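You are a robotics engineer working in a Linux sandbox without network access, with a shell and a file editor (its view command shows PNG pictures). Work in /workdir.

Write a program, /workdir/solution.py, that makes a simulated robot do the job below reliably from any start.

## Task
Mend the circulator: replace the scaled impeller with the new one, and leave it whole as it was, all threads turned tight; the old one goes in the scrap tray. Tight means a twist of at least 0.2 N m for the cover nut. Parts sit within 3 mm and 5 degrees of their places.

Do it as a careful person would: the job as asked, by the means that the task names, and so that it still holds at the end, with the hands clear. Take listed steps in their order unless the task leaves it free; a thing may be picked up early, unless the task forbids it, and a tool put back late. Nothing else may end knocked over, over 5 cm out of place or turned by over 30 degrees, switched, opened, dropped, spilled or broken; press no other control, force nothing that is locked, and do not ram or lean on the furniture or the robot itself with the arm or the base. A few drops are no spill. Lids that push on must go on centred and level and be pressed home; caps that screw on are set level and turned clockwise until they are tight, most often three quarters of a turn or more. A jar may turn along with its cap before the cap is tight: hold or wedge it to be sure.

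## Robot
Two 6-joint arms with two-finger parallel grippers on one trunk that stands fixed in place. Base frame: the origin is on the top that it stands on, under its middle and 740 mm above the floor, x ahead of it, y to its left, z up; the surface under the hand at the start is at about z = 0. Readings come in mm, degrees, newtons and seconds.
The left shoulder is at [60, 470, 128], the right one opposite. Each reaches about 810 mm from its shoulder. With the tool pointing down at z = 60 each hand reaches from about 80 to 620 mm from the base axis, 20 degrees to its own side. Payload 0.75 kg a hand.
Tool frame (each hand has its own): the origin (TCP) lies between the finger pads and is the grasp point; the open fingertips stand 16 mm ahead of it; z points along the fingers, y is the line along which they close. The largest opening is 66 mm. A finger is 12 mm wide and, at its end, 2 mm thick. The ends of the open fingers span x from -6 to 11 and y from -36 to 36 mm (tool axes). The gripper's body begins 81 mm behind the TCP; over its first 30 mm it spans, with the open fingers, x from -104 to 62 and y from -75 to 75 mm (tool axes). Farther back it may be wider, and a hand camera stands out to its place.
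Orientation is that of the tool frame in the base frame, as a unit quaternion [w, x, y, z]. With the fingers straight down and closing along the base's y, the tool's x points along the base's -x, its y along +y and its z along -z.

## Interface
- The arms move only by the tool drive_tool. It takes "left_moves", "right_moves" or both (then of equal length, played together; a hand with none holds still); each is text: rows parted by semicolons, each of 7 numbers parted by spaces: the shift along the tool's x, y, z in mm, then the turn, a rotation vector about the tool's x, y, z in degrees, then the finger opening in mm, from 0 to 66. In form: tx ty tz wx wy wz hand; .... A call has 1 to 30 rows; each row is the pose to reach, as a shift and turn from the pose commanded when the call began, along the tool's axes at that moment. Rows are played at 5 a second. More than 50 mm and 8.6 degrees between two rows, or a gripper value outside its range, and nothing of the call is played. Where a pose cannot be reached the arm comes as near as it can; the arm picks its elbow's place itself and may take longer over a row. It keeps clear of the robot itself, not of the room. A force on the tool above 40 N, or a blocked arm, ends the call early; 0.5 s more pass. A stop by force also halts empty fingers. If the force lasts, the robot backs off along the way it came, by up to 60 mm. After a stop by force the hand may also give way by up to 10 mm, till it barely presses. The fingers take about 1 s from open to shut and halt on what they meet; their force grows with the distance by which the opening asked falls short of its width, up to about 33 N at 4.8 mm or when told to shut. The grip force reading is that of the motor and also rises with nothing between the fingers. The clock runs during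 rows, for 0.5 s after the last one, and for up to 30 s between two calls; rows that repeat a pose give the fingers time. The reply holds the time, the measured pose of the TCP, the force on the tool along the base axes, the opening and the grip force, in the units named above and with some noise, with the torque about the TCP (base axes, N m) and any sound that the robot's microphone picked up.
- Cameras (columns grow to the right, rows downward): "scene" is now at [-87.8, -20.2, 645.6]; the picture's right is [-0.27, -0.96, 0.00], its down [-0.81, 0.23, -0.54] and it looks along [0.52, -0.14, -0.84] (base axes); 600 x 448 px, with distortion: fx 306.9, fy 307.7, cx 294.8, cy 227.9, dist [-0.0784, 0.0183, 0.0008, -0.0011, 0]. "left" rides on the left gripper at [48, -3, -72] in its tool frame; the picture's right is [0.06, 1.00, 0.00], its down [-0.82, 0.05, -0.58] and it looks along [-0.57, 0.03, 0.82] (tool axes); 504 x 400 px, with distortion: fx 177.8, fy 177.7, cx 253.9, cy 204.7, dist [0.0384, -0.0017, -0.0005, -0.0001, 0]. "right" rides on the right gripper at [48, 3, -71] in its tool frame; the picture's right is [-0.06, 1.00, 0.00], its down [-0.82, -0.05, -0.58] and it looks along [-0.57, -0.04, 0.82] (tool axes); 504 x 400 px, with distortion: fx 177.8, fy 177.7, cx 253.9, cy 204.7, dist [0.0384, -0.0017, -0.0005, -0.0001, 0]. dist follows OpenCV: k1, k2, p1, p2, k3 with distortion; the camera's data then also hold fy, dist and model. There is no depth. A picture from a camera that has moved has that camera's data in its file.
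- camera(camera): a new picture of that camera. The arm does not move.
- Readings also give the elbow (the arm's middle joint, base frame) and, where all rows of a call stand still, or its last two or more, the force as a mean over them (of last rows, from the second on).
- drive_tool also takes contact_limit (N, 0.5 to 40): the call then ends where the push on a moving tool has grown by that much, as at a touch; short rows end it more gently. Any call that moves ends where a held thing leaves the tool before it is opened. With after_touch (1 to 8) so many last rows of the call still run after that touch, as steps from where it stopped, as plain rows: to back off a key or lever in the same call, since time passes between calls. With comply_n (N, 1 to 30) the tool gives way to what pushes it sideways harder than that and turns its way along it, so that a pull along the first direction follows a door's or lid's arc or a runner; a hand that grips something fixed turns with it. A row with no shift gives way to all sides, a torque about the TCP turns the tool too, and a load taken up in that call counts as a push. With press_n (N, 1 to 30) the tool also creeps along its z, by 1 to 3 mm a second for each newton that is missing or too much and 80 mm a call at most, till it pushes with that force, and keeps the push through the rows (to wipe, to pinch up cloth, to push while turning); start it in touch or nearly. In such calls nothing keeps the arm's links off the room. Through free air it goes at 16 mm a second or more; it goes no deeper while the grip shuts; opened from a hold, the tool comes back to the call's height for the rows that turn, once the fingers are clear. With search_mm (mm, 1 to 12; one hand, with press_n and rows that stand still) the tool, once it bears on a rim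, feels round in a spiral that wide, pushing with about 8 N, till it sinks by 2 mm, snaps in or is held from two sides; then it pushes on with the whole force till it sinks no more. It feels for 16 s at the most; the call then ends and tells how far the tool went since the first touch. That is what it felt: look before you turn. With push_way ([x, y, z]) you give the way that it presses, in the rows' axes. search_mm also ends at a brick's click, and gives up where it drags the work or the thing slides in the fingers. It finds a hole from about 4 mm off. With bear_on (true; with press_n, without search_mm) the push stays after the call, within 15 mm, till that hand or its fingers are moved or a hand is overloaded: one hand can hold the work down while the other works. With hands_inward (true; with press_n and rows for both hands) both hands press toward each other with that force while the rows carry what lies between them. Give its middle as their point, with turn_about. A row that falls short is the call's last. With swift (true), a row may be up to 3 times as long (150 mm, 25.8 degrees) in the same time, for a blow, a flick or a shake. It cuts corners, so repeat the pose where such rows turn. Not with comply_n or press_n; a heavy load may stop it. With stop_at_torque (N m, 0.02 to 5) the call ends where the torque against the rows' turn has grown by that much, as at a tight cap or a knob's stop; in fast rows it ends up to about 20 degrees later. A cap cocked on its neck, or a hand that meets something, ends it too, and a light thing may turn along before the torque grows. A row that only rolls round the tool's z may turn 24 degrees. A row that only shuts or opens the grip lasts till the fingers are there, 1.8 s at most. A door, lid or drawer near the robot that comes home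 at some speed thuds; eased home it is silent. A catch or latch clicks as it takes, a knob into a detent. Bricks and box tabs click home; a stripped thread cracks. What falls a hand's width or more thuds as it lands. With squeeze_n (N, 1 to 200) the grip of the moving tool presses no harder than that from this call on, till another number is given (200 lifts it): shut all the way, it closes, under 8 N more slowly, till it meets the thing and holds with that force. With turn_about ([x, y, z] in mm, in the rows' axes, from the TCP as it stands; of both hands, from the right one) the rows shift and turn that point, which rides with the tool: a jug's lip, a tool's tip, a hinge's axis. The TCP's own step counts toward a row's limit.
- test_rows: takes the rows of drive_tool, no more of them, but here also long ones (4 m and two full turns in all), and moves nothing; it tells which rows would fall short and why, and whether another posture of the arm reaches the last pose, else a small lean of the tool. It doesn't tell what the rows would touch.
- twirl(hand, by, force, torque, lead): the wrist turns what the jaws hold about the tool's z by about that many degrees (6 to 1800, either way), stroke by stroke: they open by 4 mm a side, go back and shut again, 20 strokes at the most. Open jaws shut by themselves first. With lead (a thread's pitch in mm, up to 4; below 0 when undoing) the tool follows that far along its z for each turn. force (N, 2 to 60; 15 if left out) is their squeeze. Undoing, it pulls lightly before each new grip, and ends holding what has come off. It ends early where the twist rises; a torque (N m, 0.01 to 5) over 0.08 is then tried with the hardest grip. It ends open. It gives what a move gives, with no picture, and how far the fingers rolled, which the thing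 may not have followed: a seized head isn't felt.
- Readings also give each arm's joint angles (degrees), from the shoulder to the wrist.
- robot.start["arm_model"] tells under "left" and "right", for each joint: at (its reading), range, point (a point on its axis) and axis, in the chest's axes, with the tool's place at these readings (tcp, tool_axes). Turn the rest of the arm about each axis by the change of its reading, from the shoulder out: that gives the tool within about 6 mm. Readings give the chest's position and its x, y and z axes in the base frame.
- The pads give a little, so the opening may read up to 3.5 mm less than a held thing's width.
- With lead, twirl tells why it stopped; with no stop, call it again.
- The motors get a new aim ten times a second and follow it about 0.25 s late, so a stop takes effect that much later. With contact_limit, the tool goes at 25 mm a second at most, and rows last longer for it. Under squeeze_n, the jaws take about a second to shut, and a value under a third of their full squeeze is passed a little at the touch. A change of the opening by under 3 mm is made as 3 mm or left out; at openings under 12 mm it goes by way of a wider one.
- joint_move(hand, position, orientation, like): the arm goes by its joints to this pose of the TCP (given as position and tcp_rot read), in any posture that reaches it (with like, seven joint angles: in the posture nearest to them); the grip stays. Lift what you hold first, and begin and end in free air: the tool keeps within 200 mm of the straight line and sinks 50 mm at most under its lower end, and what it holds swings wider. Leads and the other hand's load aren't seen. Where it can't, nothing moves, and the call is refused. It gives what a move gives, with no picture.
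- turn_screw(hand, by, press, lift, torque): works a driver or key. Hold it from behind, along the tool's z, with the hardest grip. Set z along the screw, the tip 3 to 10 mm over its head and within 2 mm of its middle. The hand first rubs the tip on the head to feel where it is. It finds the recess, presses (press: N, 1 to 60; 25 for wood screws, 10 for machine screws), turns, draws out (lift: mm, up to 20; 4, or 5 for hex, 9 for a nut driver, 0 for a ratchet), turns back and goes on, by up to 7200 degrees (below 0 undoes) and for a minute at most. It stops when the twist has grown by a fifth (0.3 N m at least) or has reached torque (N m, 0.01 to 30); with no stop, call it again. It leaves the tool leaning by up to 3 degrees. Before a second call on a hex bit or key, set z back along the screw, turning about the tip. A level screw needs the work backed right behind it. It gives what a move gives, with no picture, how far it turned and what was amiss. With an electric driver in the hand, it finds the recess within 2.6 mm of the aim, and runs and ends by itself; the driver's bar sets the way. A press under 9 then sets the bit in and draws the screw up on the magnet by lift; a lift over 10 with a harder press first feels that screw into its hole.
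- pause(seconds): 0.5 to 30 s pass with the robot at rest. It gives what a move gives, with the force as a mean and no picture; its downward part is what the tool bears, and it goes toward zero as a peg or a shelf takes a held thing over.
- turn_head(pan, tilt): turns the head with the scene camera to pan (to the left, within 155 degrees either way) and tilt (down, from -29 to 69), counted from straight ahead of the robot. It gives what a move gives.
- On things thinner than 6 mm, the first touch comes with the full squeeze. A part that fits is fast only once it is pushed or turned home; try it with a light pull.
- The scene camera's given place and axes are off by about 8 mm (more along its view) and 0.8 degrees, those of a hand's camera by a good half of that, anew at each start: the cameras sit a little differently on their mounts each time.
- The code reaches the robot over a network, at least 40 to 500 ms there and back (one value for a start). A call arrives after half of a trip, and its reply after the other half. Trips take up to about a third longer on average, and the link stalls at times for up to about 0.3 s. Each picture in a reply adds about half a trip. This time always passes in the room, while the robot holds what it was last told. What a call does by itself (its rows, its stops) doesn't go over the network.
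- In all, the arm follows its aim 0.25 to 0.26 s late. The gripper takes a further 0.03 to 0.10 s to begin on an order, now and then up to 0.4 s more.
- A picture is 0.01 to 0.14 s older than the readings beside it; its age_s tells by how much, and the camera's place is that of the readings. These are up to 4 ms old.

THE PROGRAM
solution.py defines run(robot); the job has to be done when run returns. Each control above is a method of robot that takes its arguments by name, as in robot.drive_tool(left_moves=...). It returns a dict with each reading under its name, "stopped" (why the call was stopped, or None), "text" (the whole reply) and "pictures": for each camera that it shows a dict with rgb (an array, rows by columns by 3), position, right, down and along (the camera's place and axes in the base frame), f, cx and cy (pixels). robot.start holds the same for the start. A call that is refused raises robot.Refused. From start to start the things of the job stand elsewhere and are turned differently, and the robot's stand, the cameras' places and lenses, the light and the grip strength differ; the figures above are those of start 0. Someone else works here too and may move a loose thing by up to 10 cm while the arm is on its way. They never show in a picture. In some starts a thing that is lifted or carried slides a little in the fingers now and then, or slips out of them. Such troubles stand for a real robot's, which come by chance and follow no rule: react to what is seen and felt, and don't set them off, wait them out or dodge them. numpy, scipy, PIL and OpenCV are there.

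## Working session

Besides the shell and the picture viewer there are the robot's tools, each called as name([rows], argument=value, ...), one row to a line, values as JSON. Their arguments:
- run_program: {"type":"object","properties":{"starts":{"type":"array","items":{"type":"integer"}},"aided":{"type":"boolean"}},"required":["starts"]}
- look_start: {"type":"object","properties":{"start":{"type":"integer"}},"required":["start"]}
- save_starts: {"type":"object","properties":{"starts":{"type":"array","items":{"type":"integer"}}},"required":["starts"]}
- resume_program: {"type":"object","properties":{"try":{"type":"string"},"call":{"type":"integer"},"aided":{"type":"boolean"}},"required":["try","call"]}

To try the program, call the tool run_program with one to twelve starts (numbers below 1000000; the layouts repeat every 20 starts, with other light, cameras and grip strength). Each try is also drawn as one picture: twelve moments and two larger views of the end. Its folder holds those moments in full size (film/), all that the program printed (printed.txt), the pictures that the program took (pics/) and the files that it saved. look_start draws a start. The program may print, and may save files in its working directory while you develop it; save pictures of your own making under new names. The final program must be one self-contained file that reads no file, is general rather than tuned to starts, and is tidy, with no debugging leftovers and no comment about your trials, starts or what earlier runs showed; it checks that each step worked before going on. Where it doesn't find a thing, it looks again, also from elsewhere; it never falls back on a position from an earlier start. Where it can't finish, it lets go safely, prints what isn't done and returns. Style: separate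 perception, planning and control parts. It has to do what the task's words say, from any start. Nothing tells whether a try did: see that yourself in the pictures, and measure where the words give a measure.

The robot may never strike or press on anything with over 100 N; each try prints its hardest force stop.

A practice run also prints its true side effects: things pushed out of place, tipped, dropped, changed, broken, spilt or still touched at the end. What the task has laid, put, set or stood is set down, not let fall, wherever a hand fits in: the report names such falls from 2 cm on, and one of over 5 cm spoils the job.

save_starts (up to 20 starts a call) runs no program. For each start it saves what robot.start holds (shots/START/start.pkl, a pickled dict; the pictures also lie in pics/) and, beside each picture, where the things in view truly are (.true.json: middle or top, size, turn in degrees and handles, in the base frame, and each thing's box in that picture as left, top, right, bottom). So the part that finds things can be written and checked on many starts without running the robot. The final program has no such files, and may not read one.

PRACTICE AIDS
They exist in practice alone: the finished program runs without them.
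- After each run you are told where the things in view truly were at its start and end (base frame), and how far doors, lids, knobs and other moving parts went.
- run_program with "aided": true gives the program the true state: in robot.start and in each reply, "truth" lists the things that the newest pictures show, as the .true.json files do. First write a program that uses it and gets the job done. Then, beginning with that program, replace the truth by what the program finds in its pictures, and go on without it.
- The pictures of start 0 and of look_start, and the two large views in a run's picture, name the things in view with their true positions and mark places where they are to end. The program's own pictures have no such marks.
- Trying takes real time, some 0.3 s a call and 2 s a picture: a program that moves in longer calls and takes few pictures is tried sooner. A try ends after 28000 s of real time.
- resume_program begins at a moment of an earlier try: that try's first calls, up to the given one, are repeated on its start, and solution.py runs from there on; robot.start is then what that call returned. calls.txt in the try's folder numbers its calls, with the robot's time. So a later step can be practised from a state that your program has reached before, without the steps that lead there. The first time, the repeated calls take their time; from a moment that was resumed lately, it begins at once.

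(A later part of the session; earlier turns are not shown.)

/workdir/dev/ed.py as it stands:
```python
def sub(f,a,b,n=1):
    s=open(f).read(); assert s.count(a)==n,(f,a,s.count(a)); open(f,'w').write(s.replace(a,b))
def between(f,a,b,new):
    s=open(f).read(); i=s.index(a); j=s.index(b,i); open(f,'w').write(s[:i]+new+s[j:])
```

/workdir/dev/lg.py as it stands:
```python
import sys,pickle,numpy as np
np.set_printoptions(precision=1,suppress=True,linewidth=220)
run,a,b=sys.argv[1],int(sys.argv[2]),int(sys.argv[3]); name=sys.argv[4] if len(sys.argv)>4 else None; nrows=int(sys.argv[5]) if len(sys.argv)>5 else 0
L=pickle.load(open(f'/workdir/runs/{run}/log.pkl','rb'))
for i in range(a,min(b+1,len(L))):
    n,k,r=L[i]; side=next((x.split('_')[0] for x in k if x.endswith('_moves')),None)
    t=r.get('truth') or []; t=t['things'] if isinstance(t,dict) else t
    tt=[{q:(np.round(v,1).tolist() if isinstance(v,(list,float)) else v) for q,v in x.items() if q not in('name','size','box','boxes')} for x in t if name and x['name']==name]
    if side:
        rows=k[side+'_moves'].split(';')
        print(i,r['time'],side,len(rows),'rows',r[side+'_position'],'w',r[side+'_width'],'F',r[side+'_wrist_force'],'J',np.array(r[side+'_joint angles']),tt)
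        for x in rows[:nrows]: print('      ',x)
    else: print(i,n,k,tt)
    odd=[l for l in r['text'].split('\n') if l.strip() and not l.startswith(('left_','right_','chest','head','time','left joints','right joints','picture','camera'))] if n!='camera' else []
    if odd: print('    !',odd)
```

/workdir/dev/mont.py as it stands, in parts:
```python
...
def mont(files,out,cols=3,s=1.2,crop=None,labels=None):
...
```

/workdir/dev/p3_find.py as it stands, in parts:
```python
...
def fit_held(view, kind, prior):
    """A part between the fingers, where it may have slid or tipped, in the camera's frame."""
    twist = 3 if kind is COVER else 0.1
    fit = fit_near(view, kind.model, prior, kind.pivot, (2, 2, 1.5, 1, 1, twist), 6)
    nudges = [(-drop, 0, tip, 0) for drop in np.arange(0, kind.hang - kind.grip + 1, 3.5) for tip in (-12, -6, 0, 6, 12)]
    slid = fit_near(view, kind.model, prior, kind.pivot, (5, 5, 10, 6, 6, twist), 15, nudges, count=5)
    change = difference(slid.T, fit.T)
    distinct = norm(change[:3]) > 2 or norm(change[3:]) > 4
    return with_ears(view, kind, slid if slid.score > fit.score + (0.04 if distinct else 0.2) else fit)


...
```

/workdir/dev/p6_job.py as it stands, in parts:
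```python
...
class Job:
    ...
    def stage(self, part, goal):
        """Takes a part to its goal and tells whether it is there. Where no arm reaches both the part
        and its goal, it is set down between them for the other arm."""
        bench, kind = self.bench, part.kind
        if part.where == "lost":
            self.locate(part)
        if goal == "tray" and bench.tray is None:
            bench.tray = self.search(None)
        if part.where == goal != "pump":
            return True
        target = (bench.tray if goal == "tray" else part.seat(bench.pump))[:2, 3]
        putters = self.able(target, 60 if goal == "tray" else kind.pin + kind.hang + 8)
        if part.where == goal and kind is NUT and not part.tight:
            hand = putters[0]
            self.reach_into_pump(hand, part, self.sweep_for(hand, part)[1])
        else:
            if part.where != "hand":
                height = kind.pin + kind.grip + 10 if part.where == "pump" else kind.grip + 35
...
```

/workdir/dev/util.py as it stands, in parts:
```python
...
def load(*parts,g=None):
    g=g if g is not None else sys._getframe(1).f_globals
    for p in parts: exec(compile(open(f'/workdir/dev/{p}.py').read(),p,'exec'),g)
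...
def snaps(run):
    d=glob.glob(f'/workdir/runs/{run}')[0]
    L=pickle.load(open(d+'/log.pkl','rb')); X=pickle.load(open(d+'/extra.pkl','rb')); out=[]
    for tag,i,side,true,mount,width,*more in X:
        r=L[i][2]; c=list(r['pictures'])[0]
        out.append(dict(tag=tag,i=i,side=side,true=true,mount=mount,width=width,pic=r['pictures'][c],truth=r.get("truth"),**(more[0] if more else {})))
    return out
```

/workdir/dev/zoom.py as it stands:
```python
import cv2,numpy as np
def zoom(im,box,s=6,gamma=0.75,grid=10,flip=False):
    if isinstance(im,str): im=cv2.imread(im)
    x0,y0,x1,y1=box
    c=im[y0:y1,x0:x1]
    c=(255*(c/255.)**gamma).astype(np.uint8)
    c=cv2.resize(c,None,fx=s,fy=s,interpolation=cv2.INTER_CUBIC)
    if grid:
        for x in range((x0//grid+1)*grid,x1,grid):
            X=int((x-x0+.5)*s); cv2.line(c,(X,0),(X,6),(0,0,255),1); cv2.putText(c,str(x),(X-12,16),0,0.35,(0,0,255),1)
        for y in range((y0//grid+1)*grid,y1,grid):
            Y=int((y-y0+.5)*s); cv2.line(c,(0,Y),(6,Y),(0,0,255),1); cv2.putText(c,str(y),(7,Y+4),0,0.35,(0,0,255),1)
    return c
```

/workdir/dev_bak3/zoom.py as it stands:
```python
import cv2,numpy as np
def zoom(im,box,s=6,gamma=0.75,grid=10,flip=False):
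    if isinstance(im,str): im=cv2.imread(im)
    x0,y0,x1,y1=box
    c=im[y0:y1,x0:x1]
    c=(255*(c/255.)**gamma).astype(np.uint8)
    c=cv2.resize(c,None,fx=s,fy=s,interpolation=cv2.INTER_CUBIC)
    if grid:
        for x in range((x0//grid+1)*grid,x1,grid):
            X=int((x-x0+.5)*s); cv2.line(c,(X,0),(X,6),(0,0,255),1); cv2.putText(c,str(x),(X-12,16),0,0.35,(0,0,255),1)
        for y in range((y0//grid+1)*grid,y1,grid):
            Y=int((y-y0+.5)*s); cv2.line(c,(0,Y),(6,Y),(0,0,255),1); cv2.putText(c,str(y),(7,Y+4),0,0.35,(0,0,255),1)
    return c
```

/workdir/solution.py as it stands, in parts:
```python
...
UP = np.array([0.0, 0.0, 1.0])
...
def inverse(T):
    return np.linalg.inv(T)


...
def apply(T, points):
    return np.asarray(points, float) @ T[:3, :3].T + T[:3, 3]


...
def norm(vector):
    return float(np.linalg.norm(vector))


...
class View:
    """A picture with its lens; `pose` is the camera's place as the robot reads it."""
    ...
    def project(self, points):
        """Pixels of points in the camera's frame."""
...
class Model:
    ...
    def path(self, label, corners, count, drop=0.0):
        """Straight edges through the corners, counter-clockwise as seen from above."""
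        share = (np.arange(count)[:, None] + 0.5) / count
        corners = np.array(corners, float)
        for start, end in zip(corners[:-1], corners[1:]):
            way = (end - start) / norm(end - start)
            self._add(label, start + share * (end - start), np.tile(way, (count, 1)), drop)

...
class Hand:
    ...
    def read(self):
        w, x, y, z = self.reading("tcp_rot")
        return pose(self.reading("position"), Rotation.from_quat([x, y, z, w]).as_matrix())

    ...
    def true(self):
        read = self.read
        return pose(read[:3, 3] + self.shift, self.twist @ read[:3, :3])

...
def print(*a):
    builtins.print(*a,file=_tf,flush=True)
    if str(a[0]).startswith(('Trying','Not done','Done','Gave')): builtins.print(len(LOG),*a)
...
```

```bash
cd /workdir; python3 dev/lg.py 014_start3014 245 248 'scaled impeller' 30 | cut -c1-300 | awk '/^ *[-0-9.]+ [-0-9.]+ [-0-9.]+ [-0-9.]+ [-0-9.]+ [-0-9.]+ 0.00/{printf "%s,%s,%s | ",$1,$2,$3; next}{print}'
```

```text
245 385.9 right 1 rows [293.3, -22.1, 29.5] w 14.9 F [6.2, 13.5, 0.2] J [ 62.4  35.    0.   76.7   0.3  66.7 149.2] [{'centre': [296.0, -26.0, 13.0], 'yaw': -167.0, 'tilt': 0, 'foot_top_z': [0.0, 26.0]}]
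0.00,0.00,0.00 | 246 387.1 right 3 rows [293.0, -22.0, 35.0] w 14.9 F [-1.4, -0.3, -7.0] J [ 62.4  34.7   0.   76.    0.4  68.  149.2] [{'centre': [295.0, -26.0, 19.0], 'yaw': -167.0, 'tilt': 0, 'foot_top_z': [5.0, 32.0]}]
2.48,0.95,-6.14 | 4.95,1.90,-12.28 | 4.95,1.90,-12.28 | 247 388.1 right 2 rows [294.2, -21.4, 43.8] w 14.9 F [1.8, 2.5, -5.4] J [ 62.4  34.    0.   75.5   0.1  68.7 149.2] [{'centre': [297.0, -25.0, 27.0], 'yaw': -167.0, 'tilt': 0, 'foot_top_z': [14.0, 40.0]}]
0.04,0.88,-7.99 | 0.04,0.88,-7.99 | 248 389.9 right 14 rows [290.2, -38.8, 87.4] w 0.0 F [-5.4, -11.5, -1.7] J [ 61.8  28.6   0.   76.    0.3  74.6 137.8] [{'centre': [291.0, -33.0, 13.0], 'yaw': -151.0, 'tilt': 0, 'foot_top_z': [0.0, 26.0]}]
-3.82,-3.89,5.83 | -5.69,-4.04,-14.08 | -7.55,-4.18,-33.99 | -18.72,-6.85,-36.58 | -30.88,-9.78,-37.31 | -43.04,-12.71,-38.04 | -55.08,-15.58,-41.26 | -66.70,-18.23,-52.16 | -78.27,-20.85,-63.94 | -89.85,-23.47,-75.71 | -101.43,-26.10,-87.48 | -113.00,-28.72,-99.25 | -124.58,-31.34,-111.03 | -124.58,-31.34,-111.03 |     ! ['stopped in row 5 (right hand): the held thing left the tool; the commanded pose is now the measured one']
```

```bash
cd /workdir/dev; python3 - <<'E'
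from ed import *
sub('p6_job.py','''        if part.where == goal != "pump":
''','''        if part.where == goal == "table":
''')
s=open('p0_geom.py').read()
open('p0_geom.py','w').write('''"""Mends the circulator: nuts and cover off, scaled impeller to the scrap tray, new impeller in,
cover back on, nuts turned tight.

The head camera finds things roughly. The hand cameras then match wire models of the pump and its
parts, which also tells where a hand truly is. Every step is checked, and repeated where it failed.
"""

'''+s)
sub('p3_find.py','''    nudges = [(-drop, 0, tip, 0) for drop in np.arange(0, kind.hang - kind.grip + 1, 3.5) for tip in (-12, -6, 0, 6, 12)]
''','''    drops = np.arange(0, kind.hang - kind.grip + 1, 3.5)
    nudges = [(-drop, 0, tip, 0) for drop in drops for tip in (-12, -6, 0, 6, 12)]
''')
E
cat > final.sh <<'E'
cd /workdir; python3 - <<'P'
import glob,re
parts=[''.join(l for l in open(f) if '#DBG' not in l).strip('\n') for f in sorted(glob.glob('dev/p[0-9]_*.py'))]
open('solution.py','w').write('\n\n\n'.join(parts)+'\n')
P
python3 -m py_compile solution.py; wc -l solution.py; awk 'length>120{print FILENAME": "FNR": "length}' solution.py; python3 -m pyflakes solution.py 2>/dev/null
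E
sh final.sh; grep -n 'truth\|open(\|pickle' ../solution.py
```

```text
1697 solution.py
```

run_program(starts=[41000,41107,41213,41304,41415,41502,41609,41711,41818,41906], aided=false)

```text
start 41000: the program ran to its end; ended at 920 s after 524 calls; force stops 0; side effects: none; picture: runs/015_start41000/film.png
truly, at the start (base frame, mm): new impeller middle [194.0, -33.0, 13.0], turned 66.0 degrees; pump cover middle [270.0, 100.0, 124.0], turned -90.0 degrees; cover nut middle [270.0, 156.0, 122.0], turned -90.0 degrees; cover nut middle [270.0, 44.0, 122.0], turned -90.0 degrees; scaled impeller middle [270.0, 100.0, 105.0], turned -90.0 degrees; scrap tray top [267.0, -172.0, 4.0], turned 152.0 degrees; scrap tray middle [267.0, -172.0, 15.0], turned 152.0 degrees; leaflet middle [592.0, 248.0, 133.0], turned -96.0 degrees
truly, at the end (base frame, mm): new impeller middle [270.0, 100.0, 105.0], turned 157.0 degrees; pump cover middle [271.0, 99.0, 124.0], turned -90.0 degrees; cover nut middle [270.0, 156.0, 122.0], turned -127.0 degrees; cover nut middle [270.0, 44.0, 122.0], turned 177.0 degrees; scaled impeller middle [267.0, -173.0, 17.0], turned -41.0 degrees; scrap tray top [267.0, -172.0, 4.0], turned 152.0 degrees; scrap tray middle [267.0, -172.0, 15.0], turned 152.0 degrees
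Done: the new impeller is in, the nuts are tight and the old impeller is in the scrap tray.

start 41107: the program ran to its end; ended at 942 s after 638 calls; force stops 0; side effects: none; picture: runs/015_start41107/film.png
truly, at the start (base frame, mm): new impeller middle [166.0, -135.0, 13.0], turned 27.0 degrees; pump cover middle [120.0, 0.0, 124.0], turned -90.0 degrees; cover nut middle [120.0, 56.0, 122.0], turned -90.0 degrees; cover nut middle [120.0, -56.0, 122.0], turned -90.0 degrees; scaled impeller middle [120.0, 0.0, 105.0], turned -90.0 degrees; scrap tray top [58.0, -270.0, 4.0], turned 99.0 degrees; leaflet middle [335.0, 264.0, 133.0], turned -81.0 degrees; scrap tray middle [58.0, -270.0, 15.0], turned 99.0 degrees
truly, at the end (base frame, mm): new impeller middle [120.0, 0.0, 105.0], turned 114.0 degrees; pump cover middle [120.0, 0.0, 124.0], turned -90.0 degrees; cover nut middle [120.0, 56.0, 122.0], turned -124.0 degrees; cover nut middle [120.0, -56.0, 122.0], turned -151.0 degrees; scaled impeller middle [58.0, -270.0, 17.0], turned -94.0 degrees; scrap tray top [58.0, -270.0, 4.0], turned 99.0 degrees; leaflet middle [335.0, 264.0, 133.0], turned -81.0 degrees; scrap tray middle [58.0, -270.0, 15.0], turned 99.0 degrees
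Done: the new impeller is in, the nuts are tight and the old impeller is in the scrap tray.

start 41213: the program ran to its end; ended at 781 s after 507 calls; force stops 0; side effects: none; picture: runs/015_start41213/film.png
truly, at the start (base frame, mm): new impeller middle [221.0, -217.0, 13.0], turned 2.0 degrees; pump cover middle [120.0, -100.0, 124.0], turned -90.0 degrees; cover nut middle [120.0, -44.0, 122.0], turned -90.0 degrees; cover nut middle [120.0, -156.0, 122.0], turned -90.0 degrees; scaled impeller middle [120.0, -100.0, 105.0], turned -90.0 degrees; scrap tray top [220.0, -350.0, 4.0], turned -90.0 degrees; scrap tray middle [220.0, -350.0, 15.0], turned -90.0 degrees
truly, at the end (base frame, mm): new impeller middle [120.0, -100.0, 105.0], turned -66.0 degrees; pump cover middle [120.0, -100.0, 124.0], turned -90.0 degrees; cover nut middle [120.0, -44.0, 122.0], turned -104.0 degrees; cover nut middle [120.0, -156.0, 122.0], turned 164.0 degrees; scaled impeller middle [222.0, -348.0, 17.0], turned -89.0 degrees; scrap tray top [220.0, -350.0, 4.0], turned -90.0 degrees; scrap tray middle [220.0, -350.0, 15.0], turned -90.0 degrees
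Done: the new impeller is in, the nuts are tight and the old impeller is in the scrap tray.

start 41304: the program ran to its end; ended at 1036 s after 572 calls; force stops 0; side effects: none; picture: runs/015_start41304/film.png
truly, at the start (base frame, mm): new impeller middle [116.0, -159.0, 13.0], turned -154.0 degrees; pump cover middle [270.0, 100.0, 124.0], turned -90.0 degrees; cover nut middle [270.0, 156.0, 122.0], turned -90.0 degrees; cover nut middle [270.0, 44.0, 122.0], turned -90.0 degrees; scaled impeller middle [270.0, 100.0, 105.0], turned -90.0 degrees; scrap tray top [338.0, -56.0, 4.0], turned -88.0 degrees; scrap tray middle [338.0, -56.0, 15.0], turned -88.0 degrees; leaflet middle [559.0, 289.0, 133.0], turned -90.0 degrees
truly, at the end (base frame, mm): new impeller middle [270.0, 100.0, 105.0], turned -156.0 degrees; pump cover middle [270.0, 100.0, 124.0], turned -90.0 degrees; cover nut middle [270.0, 156.0, 122.0], turned -56.0 degrees; cover nut middle [270.0, 44.0, 122.0], turned -50.0 degrees; scaled impeller middle [338.0, -57.0, 17.0], turned -93.0 degrees; scrap tray top [338.0, -56.0, 4.0], turned -88.0 degrees; leaflet middle [559.0, 289.0, 133.0], turned -90.0 degrees
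Done: the new impeller is in, the nuts are tight and the old impeller is in the scrap tray.

start 41415: the program ran to its end; ended at 888 s after 551 calls; force stops 0; side effects: none; picture: runs/015_start41415/film.png
truly, at the start (base frame, mm): new impeller middle [128.0, 89.0, 13.0], turned 15.0 degrees; pump cover middle [270.0, 100.0, 124.0], turned -90.0 degrees; cover nut middle [270.0, 156.0, 122.0], turned -90.0 degrees; cover nut middle [270.0, 44.0, 122.0], turned -90.0 degrees; scaled impeller middle [270.0, 100.0, 105.0], turned -90.0 degrees; scrap tray top [267.0, -149.0, 4.0], turned -18.0 degrees; scrap tray middle [267.0, -149.0, 15.0], turned -18.0 degrees; leaflet middle [500.0, 227.0, 133.0], turned -99.0 degrees
truly, at the end (base frame, mm): new impeller middle [270.0, 100.0, 105.0], turned -179.0 degrees; pump cover middle [271.0, 99.0, 124.0], turned -90.0 degrees; cover nut middle [270.0, 156.0, 122.0], turned -59.0 degrees; cover nut middle [270.0, 44.0, 122.0], turned -63.0 degrees; scaled impeller middle [268.0, -147.0, 17.0], turned -28.0 degrees; scrap tray top [267.0, -149.0, 4.0], turned -18.0 degrees; leaflet middle [500.0, 227.0, 133.0], turned -99.0 degrees; scrap tray middle [267.0, -149.0, 15.0], turned -18.0 degrees
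Done: the new impeller is in, the nuts are tight and the old impeller is in the scrap tray.

start 41502: the program ran to its end; ended at 865 s after 531 calls; force stops 0; side effects: none; picture: runs/015_start41502/film.png
truly, at the start (base frame, mm): new impeller middle [246.0, -48.0, 13.0], turned -39.0 degrees; pump cover middle [120.0, -50.0, 124.0], turned -90.0 degrees; cover nut middle [120.0, 6.0, 122.0], turned -90.0 degrees; cover nut middle [120.0, -106.0, 122.0], turned -90.0 degrees; scaled impeller middle [120.0, -50.0, 105.0], turned -90.0 degrees; scrap tray top [220.0, -300.0, 4.0], turned -90.0 degrees; leaflet middle [380.0, 229.0, 133.0], turned -98.0 degrees; scrap tray middle [220.0, -300.0, 15.0], turned -90.0 degrees
truly, at the end (base frame, mm): new impeller middle [120.0, -50.0, 105.0], turned -21.0 degrees; pump cover middle [120.0, -50.0, 124.0], turned -90.0 degrees; cover nut middle [120.0, 6.0, 122.0], turned -133.0 degrees; cover nut middle [120.0, -106.0, 122.0], turned -56.0 degrees; scaled impeller middle [221.0, -300.0, 17.0], turned -94.0 degrees; scrap tray top [220.0, -300.0, 4.0], turned -90.0 degrees; scrap tray middle [220.0, -300.0, 15.0], turned -90.0 degrees; leaflet middle [380.0, 229.0, 133.0], turned -98.0 degrees
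Done: the new impeller is in, the nuts are tight and the old impeller is in the scrap tray.

start 41609: the program ran to its end; ended at 899 s after 532 calls; force stops 0; side effects: none; picture: runs/015_start41609/film.png
truly, at the start (base frame, mm): new impeller middle [77.0, -145.0, 13.0], turned 11.0 degrees; pump cover middle [270.0, 100.0, 124.0], turned -90.0 degrees; cover nut middle [270.0, 156.0, 122.0], turned -90.0 degrees; cover nut middle [270.0, 44.0, 122.0], turned -90.0 degrees; scaled impeller middle [270.0, 100.0, 105.0], turned -90.0 degrees; scrap tray top [370.0, -150.0, 4.0], turned -90.0 degrees; scrap tray middle [370.0, -150.0, 15.0], turned -90.0 degrees; leaflet middle [535.0, 317.0, 133.0], turned -99.0 degrees
truly, at the end (base frame, mm): new impeller middle [270.0, 100.0, 105.0], turned 25.0 degrees; pump cover middle [270.0, 99.0, 124.0], turned -90.0 degrees; cover nut middle [270.0, 156.0, 122.0], turned -72.0 degrees; cover nut middle [270.0, 44.0, 122.0], turned -44.0 degrees; scaled impeller middle [369.0, -144.0, 17.0], turned -89.0 degrees; scrap tray top [371.0, -149.0, 4.0], turned -90.0 degrees; leaflet middle [535.0, 317.0, 133.0], turned -99.0 degrees
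Done: the new impeller is in, the nuts are tight and the old impeller is in the scrap tray.

start 41711: the program ran to its end; ended at 926 s after 535 calls; force stops 0; side effects: none; picture: runs/015_start41711/film.png
truly, at the start (base frame, mm): new impeller middle [132.0, -79.0, 13.0], turned -151.0 degrees; pump cover middle [320.0, 50.0, 124.0], turned -90.0 degrees; cover nut middle [320.0, 106.0, 122.0], turned -90.0 degrees; cover nut middle [320.0, -6.0, 122.0], turned -90.0 degrees; scaled impeller middle [320.0, 50.0, 105.0], turned -90.0 degrees; scrap tray top [420.0, -200.0, 4.0], turned -90.0 degrees; scrap tray middle [420.0, -200.0, 15.0], turned -90.0 degrees; leaflet middle [582.0, 188.0, 133.0], turned -79.0 degrees
truly, at the end (base frame, mm): new impeller middle [320.0, 50.0, 105.0], turned -110.0 degrees; pump cover middle [319.0, 50.0, 124.0], turned -90.0 degrees; cover nut middle [320.0, 106.0, 122.0], turned -51.0 degrees; cover nut middle [320.0, -6.0, 122.0], turned 171.0 degrees; scaled impeller middle [422.0, -200.0, 17.0], turned -87.0 degrees; scrap tray top [420.0, -200.0, 4.0], turned -90.0 degrees; scrap tray middle [420.0, -200.0, 15.0], turned -90.0 degrees
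Done: the new impeller is in, the nuts are tight and the old impeller is in the scrap tray.

start 41818: the program ran to its end; ended at 826 s after 468 calls; force stops 0; side effects: none; picture: runs/015_start41818/film.png
truly, at the start (base frame, mm): new impeller middle [79.0, -279.0, 13.0], turned -104.0 degrees; pump cover middle [220.0, -100.0, 124.0], turned -90.0 degrees; cover nut middle [220.0, -44.0, 122.0], turned -90.0 degrees; cover nut middle [220.0, -156.0, 122.0], turned -90.0 degrees; scaled impeller middle [220.0, -100.0, 105.0], turned -90.0 degrees; scrap tray top [320.0, -350.0, 4.0], turned -90.0 degrees; scrap tray middle [320.0, -350.0, 15.0], turned -90.0 degrees
truly, at the end (base frame, mm): new impeller middle [220.0, -100.0, 105.0], turned -102.0 degrees; pump cover middle [221.0, -99.0, 124.0], turned -90.0 degrees; cover nut middle [220.0, -44.0, 122.0], turned -161.0 degrees; cover nut middle [220.0, -156.0, 122.0], turned -162.0 degrees; scaled impeller middle [320.0, -348.0, 17.0], turned -91.0 degrees; scrap tray top [320.0, -349.0, 4.0], turned -90.0 degrees; scrap tray middle [320.0, -349.0, 15.0], turned -90.0 degrees
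Done: the new impeller is in, the nuts are tight and the old impeller is in the scrap tray.

start 41906: the program ran to its end; ended at 783 s after 497 calls; force stops 0; side effects: none; picture: runs/015_start41906/film.png
truly, at the start (base frame, mm): new impeller middle [109.0, -136.0, 13.0], turned -122.0 degrees; pump cover middle [220.0, 0.0, 124.0], turned -90.0 degrees; cover nut middle [220.0, 56.0, 122.0], turned -90.0 degrees; cover nut middle [220.0, -56.0, 122.0], turned -90.0 degrees; scaled impeller middle [220.0, 0.0, 105.0], turned -90.0 degrees; scrap tray top [320.0, -250.0, 4.0], turned -90.0 degrees; leaflet middle [461.0, 102.0, 133.0], turned -103.0 degrees; scrap tray middle [320.0, -250.0, 15.0], turned -90.0 degrees
truly, at the end (base frame, mm): new impeller middle [220.0, 0.0, 105.0], turned -114.0 degrees; pump cover middle [219.0, 1.0, 124.0], turned -90.0 degrees; cover nut middle [220.0, 56.0, 122.0], turned -37.0 degrees; cover nut middle [220.0, -56.0, 122.0], turned -166.0 degrees; scaled impeller middle [321.0, -248.0, 17.0], turned -89.0 degrees; scrap tray top [320.0, -250.0, 4.0], turned -90.0 degrees; scrap tray middle [320.0, -250.0, 15.0], turned -90.0 degrees
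Done: the new impeller is in, the nuts are tight and the old impeller is in the scrap tray.
```

```bash
cd /workdir; cp solution.py dev/solution_v1.py; python3 -c "
import json
d=json.load(open('shots/0/pics/000_scene.true.json')) if __import__('os').path.exists('shots/0/pics/000_scene.true.json') else None
print(json.dumps(d)[:1500])"; ls shots/0 shots/0/pics; cd dev; cat > v5.py <<'E'
from util import *
load('p0_geom','p1_view','p2_models','p3_find','p4_plan')
S=snaps('013_start2506'); ims=[]
for s in S:
    v=View(s['pic']); cam=s['true']@inverse(s['mount']); P={n:(w,p) for n,w,p in s['parts']}
    def crop(pt,r,sc):
        q=v.project(apply(inverse(cam),pt)).astype(int); ims.append(zoom(v.rgb[:,:,::-1],(q[0]-r,q[1]-r,q[0]+r,q[1]+r),s=sc,gamma=0.8,grid=0))
    if s['tag']=='sight_part' and P['new impeller'][0]=='table' and norm(P['new impeller'][1][:2,3]-s['true'][:2,3])<20: crop(P['new impeller'][1][:3,3]+UP*10,50,5)
    if s['tag']=='find_in_pump' and P['new impeller'][0]=='pump' and P['cover'][0]!='pump': crop(s['pump'][:3,3]+UP*106,62,4)
    if s['tag']=='sight_pump' and P['cover'][0]=='table' and P['scaled impeller'][0]=='pump' and len(ims)==0: crop(s['pump'][:3,3]+UP*106,62,4)
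L=pickle.load(open('/workdir/runs/013_start2506/log.pkl','rb'))
r=[r for n,k,r in L if n=='camera' and k['camera']=='scene'][0]; t=r['truth']; t=t['things'] if isinstance(t,dict) else t
b=[x for x in t if x['name']=='leaflet'][0]; print(b)
im=r['pictures']['scene']['rgb'][:,:,::-1]; 
cv2.imwrite('/workdir/tmp/b.png',cv2.resize(im[20:220,100:340],None,fx=5,fy=5,interpolation=cv2.INTER_CUBIC))
mont(ims,'/workdir/tmp/a.png',3,1)
E
python3 v5.py
```

```text
{"time_s": 0.0, "things": [{"name": "new impeller", "centre": [194.0, -33.0, 13.0], "size": [52.0, 52.0, 26.0], "yaw": 66.0, "tilt": 0, "foot_top_z": [0.0, 26.0], "box": [260, 268, 283, 290]}, {"name": "pump cover", "centre": [270.0, 100.0, 124.0], "size": [134.0, 84.0, 36.0], "yaw": -90.0, "tilt": 0, "foot_top_z": [106.0, 142.0], "box": [163, 223, 229, 261]}, {"name": "cover nut", "centre": [270.0, 156.0, 122.0], "size": [26.0, 26.0, 16.0], "yaw": -90.0, "tilt": 0, "foot_top_z": [114.0, 130.0], "box": [158, 237, 173, 252]}, {"name": "cover nut", "centre": [270.0, 44.0, 122.0], "size": [26.0, 26.0, 16.0], "yaw": -90.0, "tilt": 0, "foot_top_z": [114.0, 130.0], "box": [214, 224, 228, 238]}, {"name": "scaled impeller", "centre": [270.0, 100.0, 105.0], "size": [52.0, 52.0, 26.0], "yaw": -90.0, "tilt": 0, "foot_top_z": [92.0, 118.0], "box": [185, 234, 211, 255]}, {"name": "scrap tray", "top": [267.0, -172.0, 4.0], "size": [128.0, 98.0], "yaw": 152.0}, {"name": "scrap tray", "centre": [267.0, -172.0, 15.0], "size": [140.0, 110.0, 30.0], "yaw": 152.0, "tilt": 0, "foot_top_z": [0.0, 30.0], "box": [292, 206, 347, 267]}, {"name": "leaflet", "centre": [592.0, 248.0, 133.0], "size": [420.0, 193.0, 265.0], "yaw": -96.0, "tilt": 0, "foot_top_z": [0.0, 265.0], "box": [11, 71, 220, 216]}]}
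shots/0:
pics
start.pkl

shots/0/pics:
000_left.json
000_left.png
000_left.true.json
000_right.json
000_right.png
000_right.true.json
000_scene.json
000_scene.png
000_scene.true.jsonTraceback (most recent call last):
  File "/workdir/dev/v5.py", line 13, in <module>
    b=[x for x in t if x['name']=='leaflet'][0]; print(b)
      ~~~~~~~~~~~~~~~~~~~~~~~~~~~~~~~~~~~~~~^^^
IndexError: list index out of range
```

View /workdir/tmp/a.png

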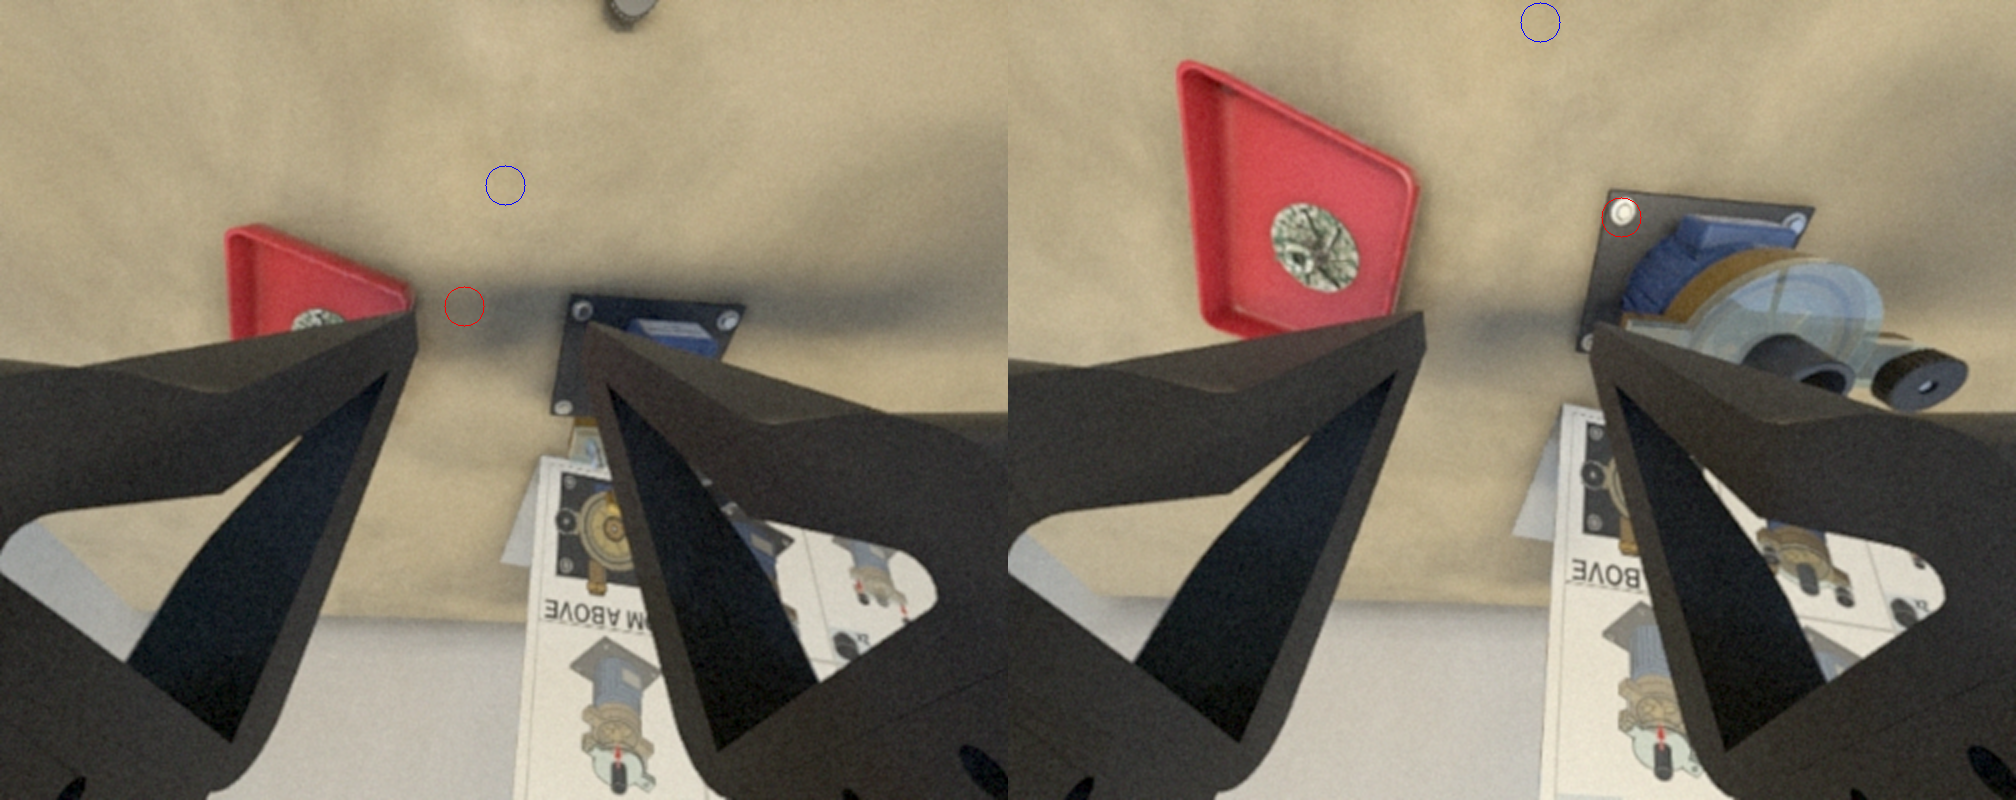

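View /workdir/tmp/b.png

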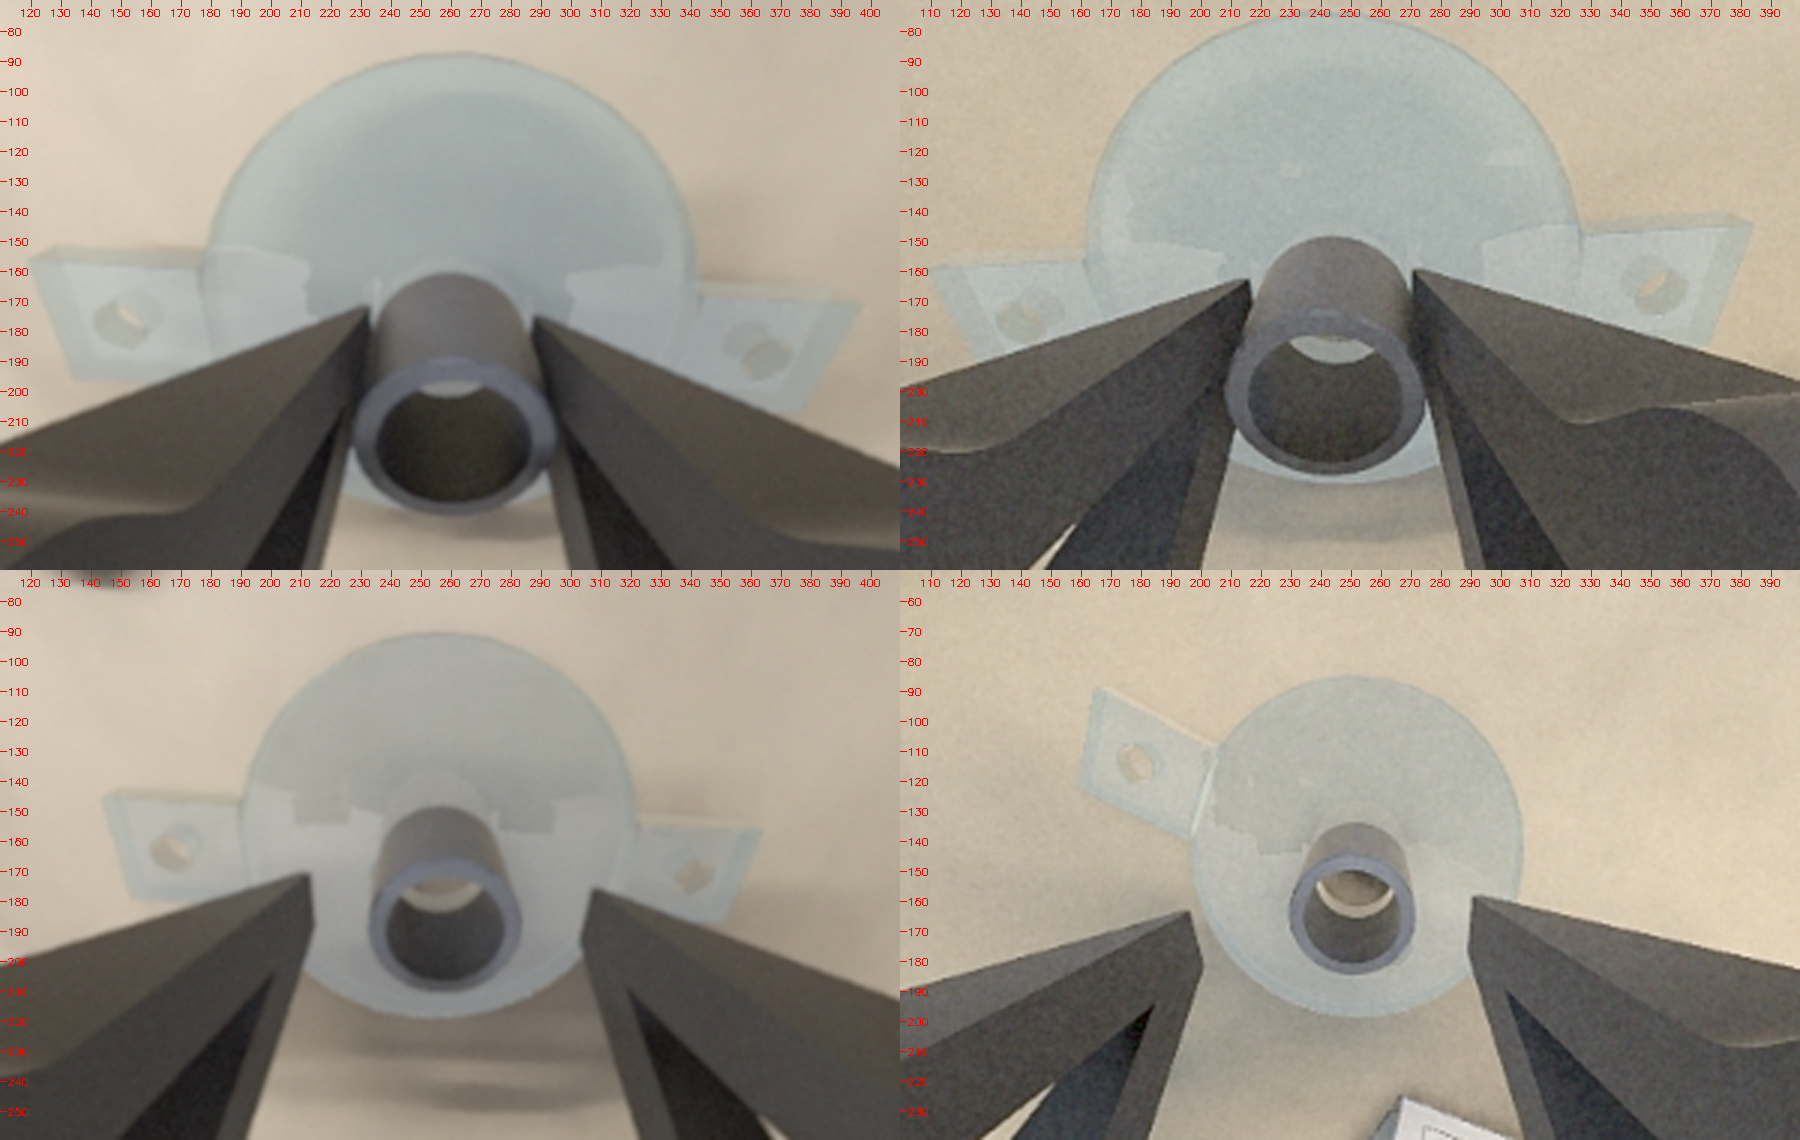

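```bash
cd /workdir/dev; sed -i "/x\['name'\]=='leaflet'/d" v5.py; sed -i 's/im\[20:220,100:340\],None,fx=5,fy=5/im[40:220,110:350],None,fx=4,fy=4/' v5.py; python3 v5.py && python3 -c "
import cv2,numpy as np
a=cv2.imread('/workdir/tmp/a.png');b=cv2.imread('/workdir/tmp/b.png');w=max(a.shape[1],b.shape[1])
p=lambda x:np.pad(x,((0,0),(0,w-x.shape[1]),(0,0)))
cv2.imwrite('/workdir/tmp/c.png',np.vstack([p(a),p(b)]))"
```

```text
(no output)
```

View /workdir/tmp/c.png

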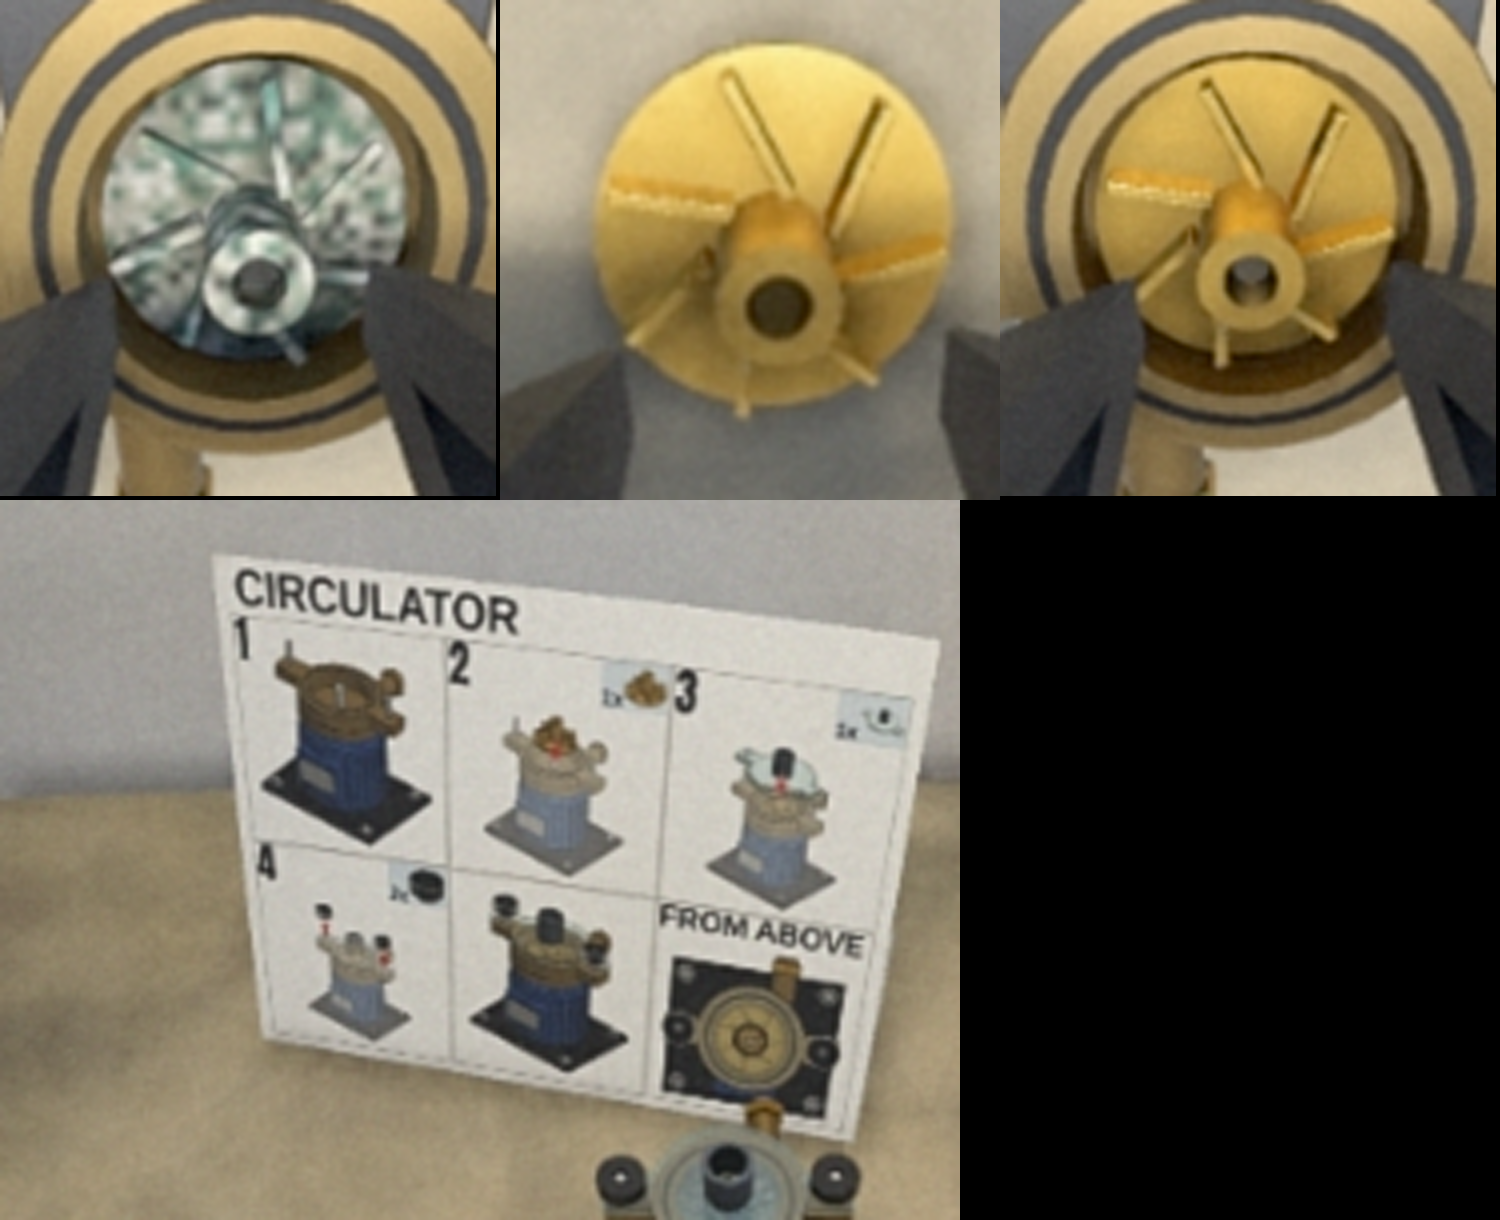

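```bash
cd /workdir && ls -la && cmp solution.py dev/solution_v1.py && echo same && wc -l solution.py && ls tries 2>/dev/null | tail
```

```text
total 120
drwxr-xr-x 10 agent agent  4096 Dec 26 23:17 .
drwxr-xr-x 22 root  root   4096 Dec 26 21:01 ..
drwxr-xr-x  2 agent agent  4096 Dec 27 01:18 __pycache__
drwxr-xr-x  2 agent agent  4096 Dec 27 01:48 dev
drwxr-xr-x  2 agent agent  4096 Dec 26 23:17 dev_bak3
drwxr-xr-x  2 agent agent  4096 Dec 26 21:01 pics
drwxr-xr-x 77 agent agent  4096 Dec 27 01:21 runs
drwxr-xr-x 22 agent agent  4096 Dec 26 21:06 shots
-rw-r--r--  1 agent agent 80747 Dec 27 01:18 solution.py
drwxr-xr-x  3 agent agent  4096 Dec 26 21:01 start0
drwxr-xr-x  2 agent agent  4096 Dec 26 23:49 tmp
same
1697 solution.py
```

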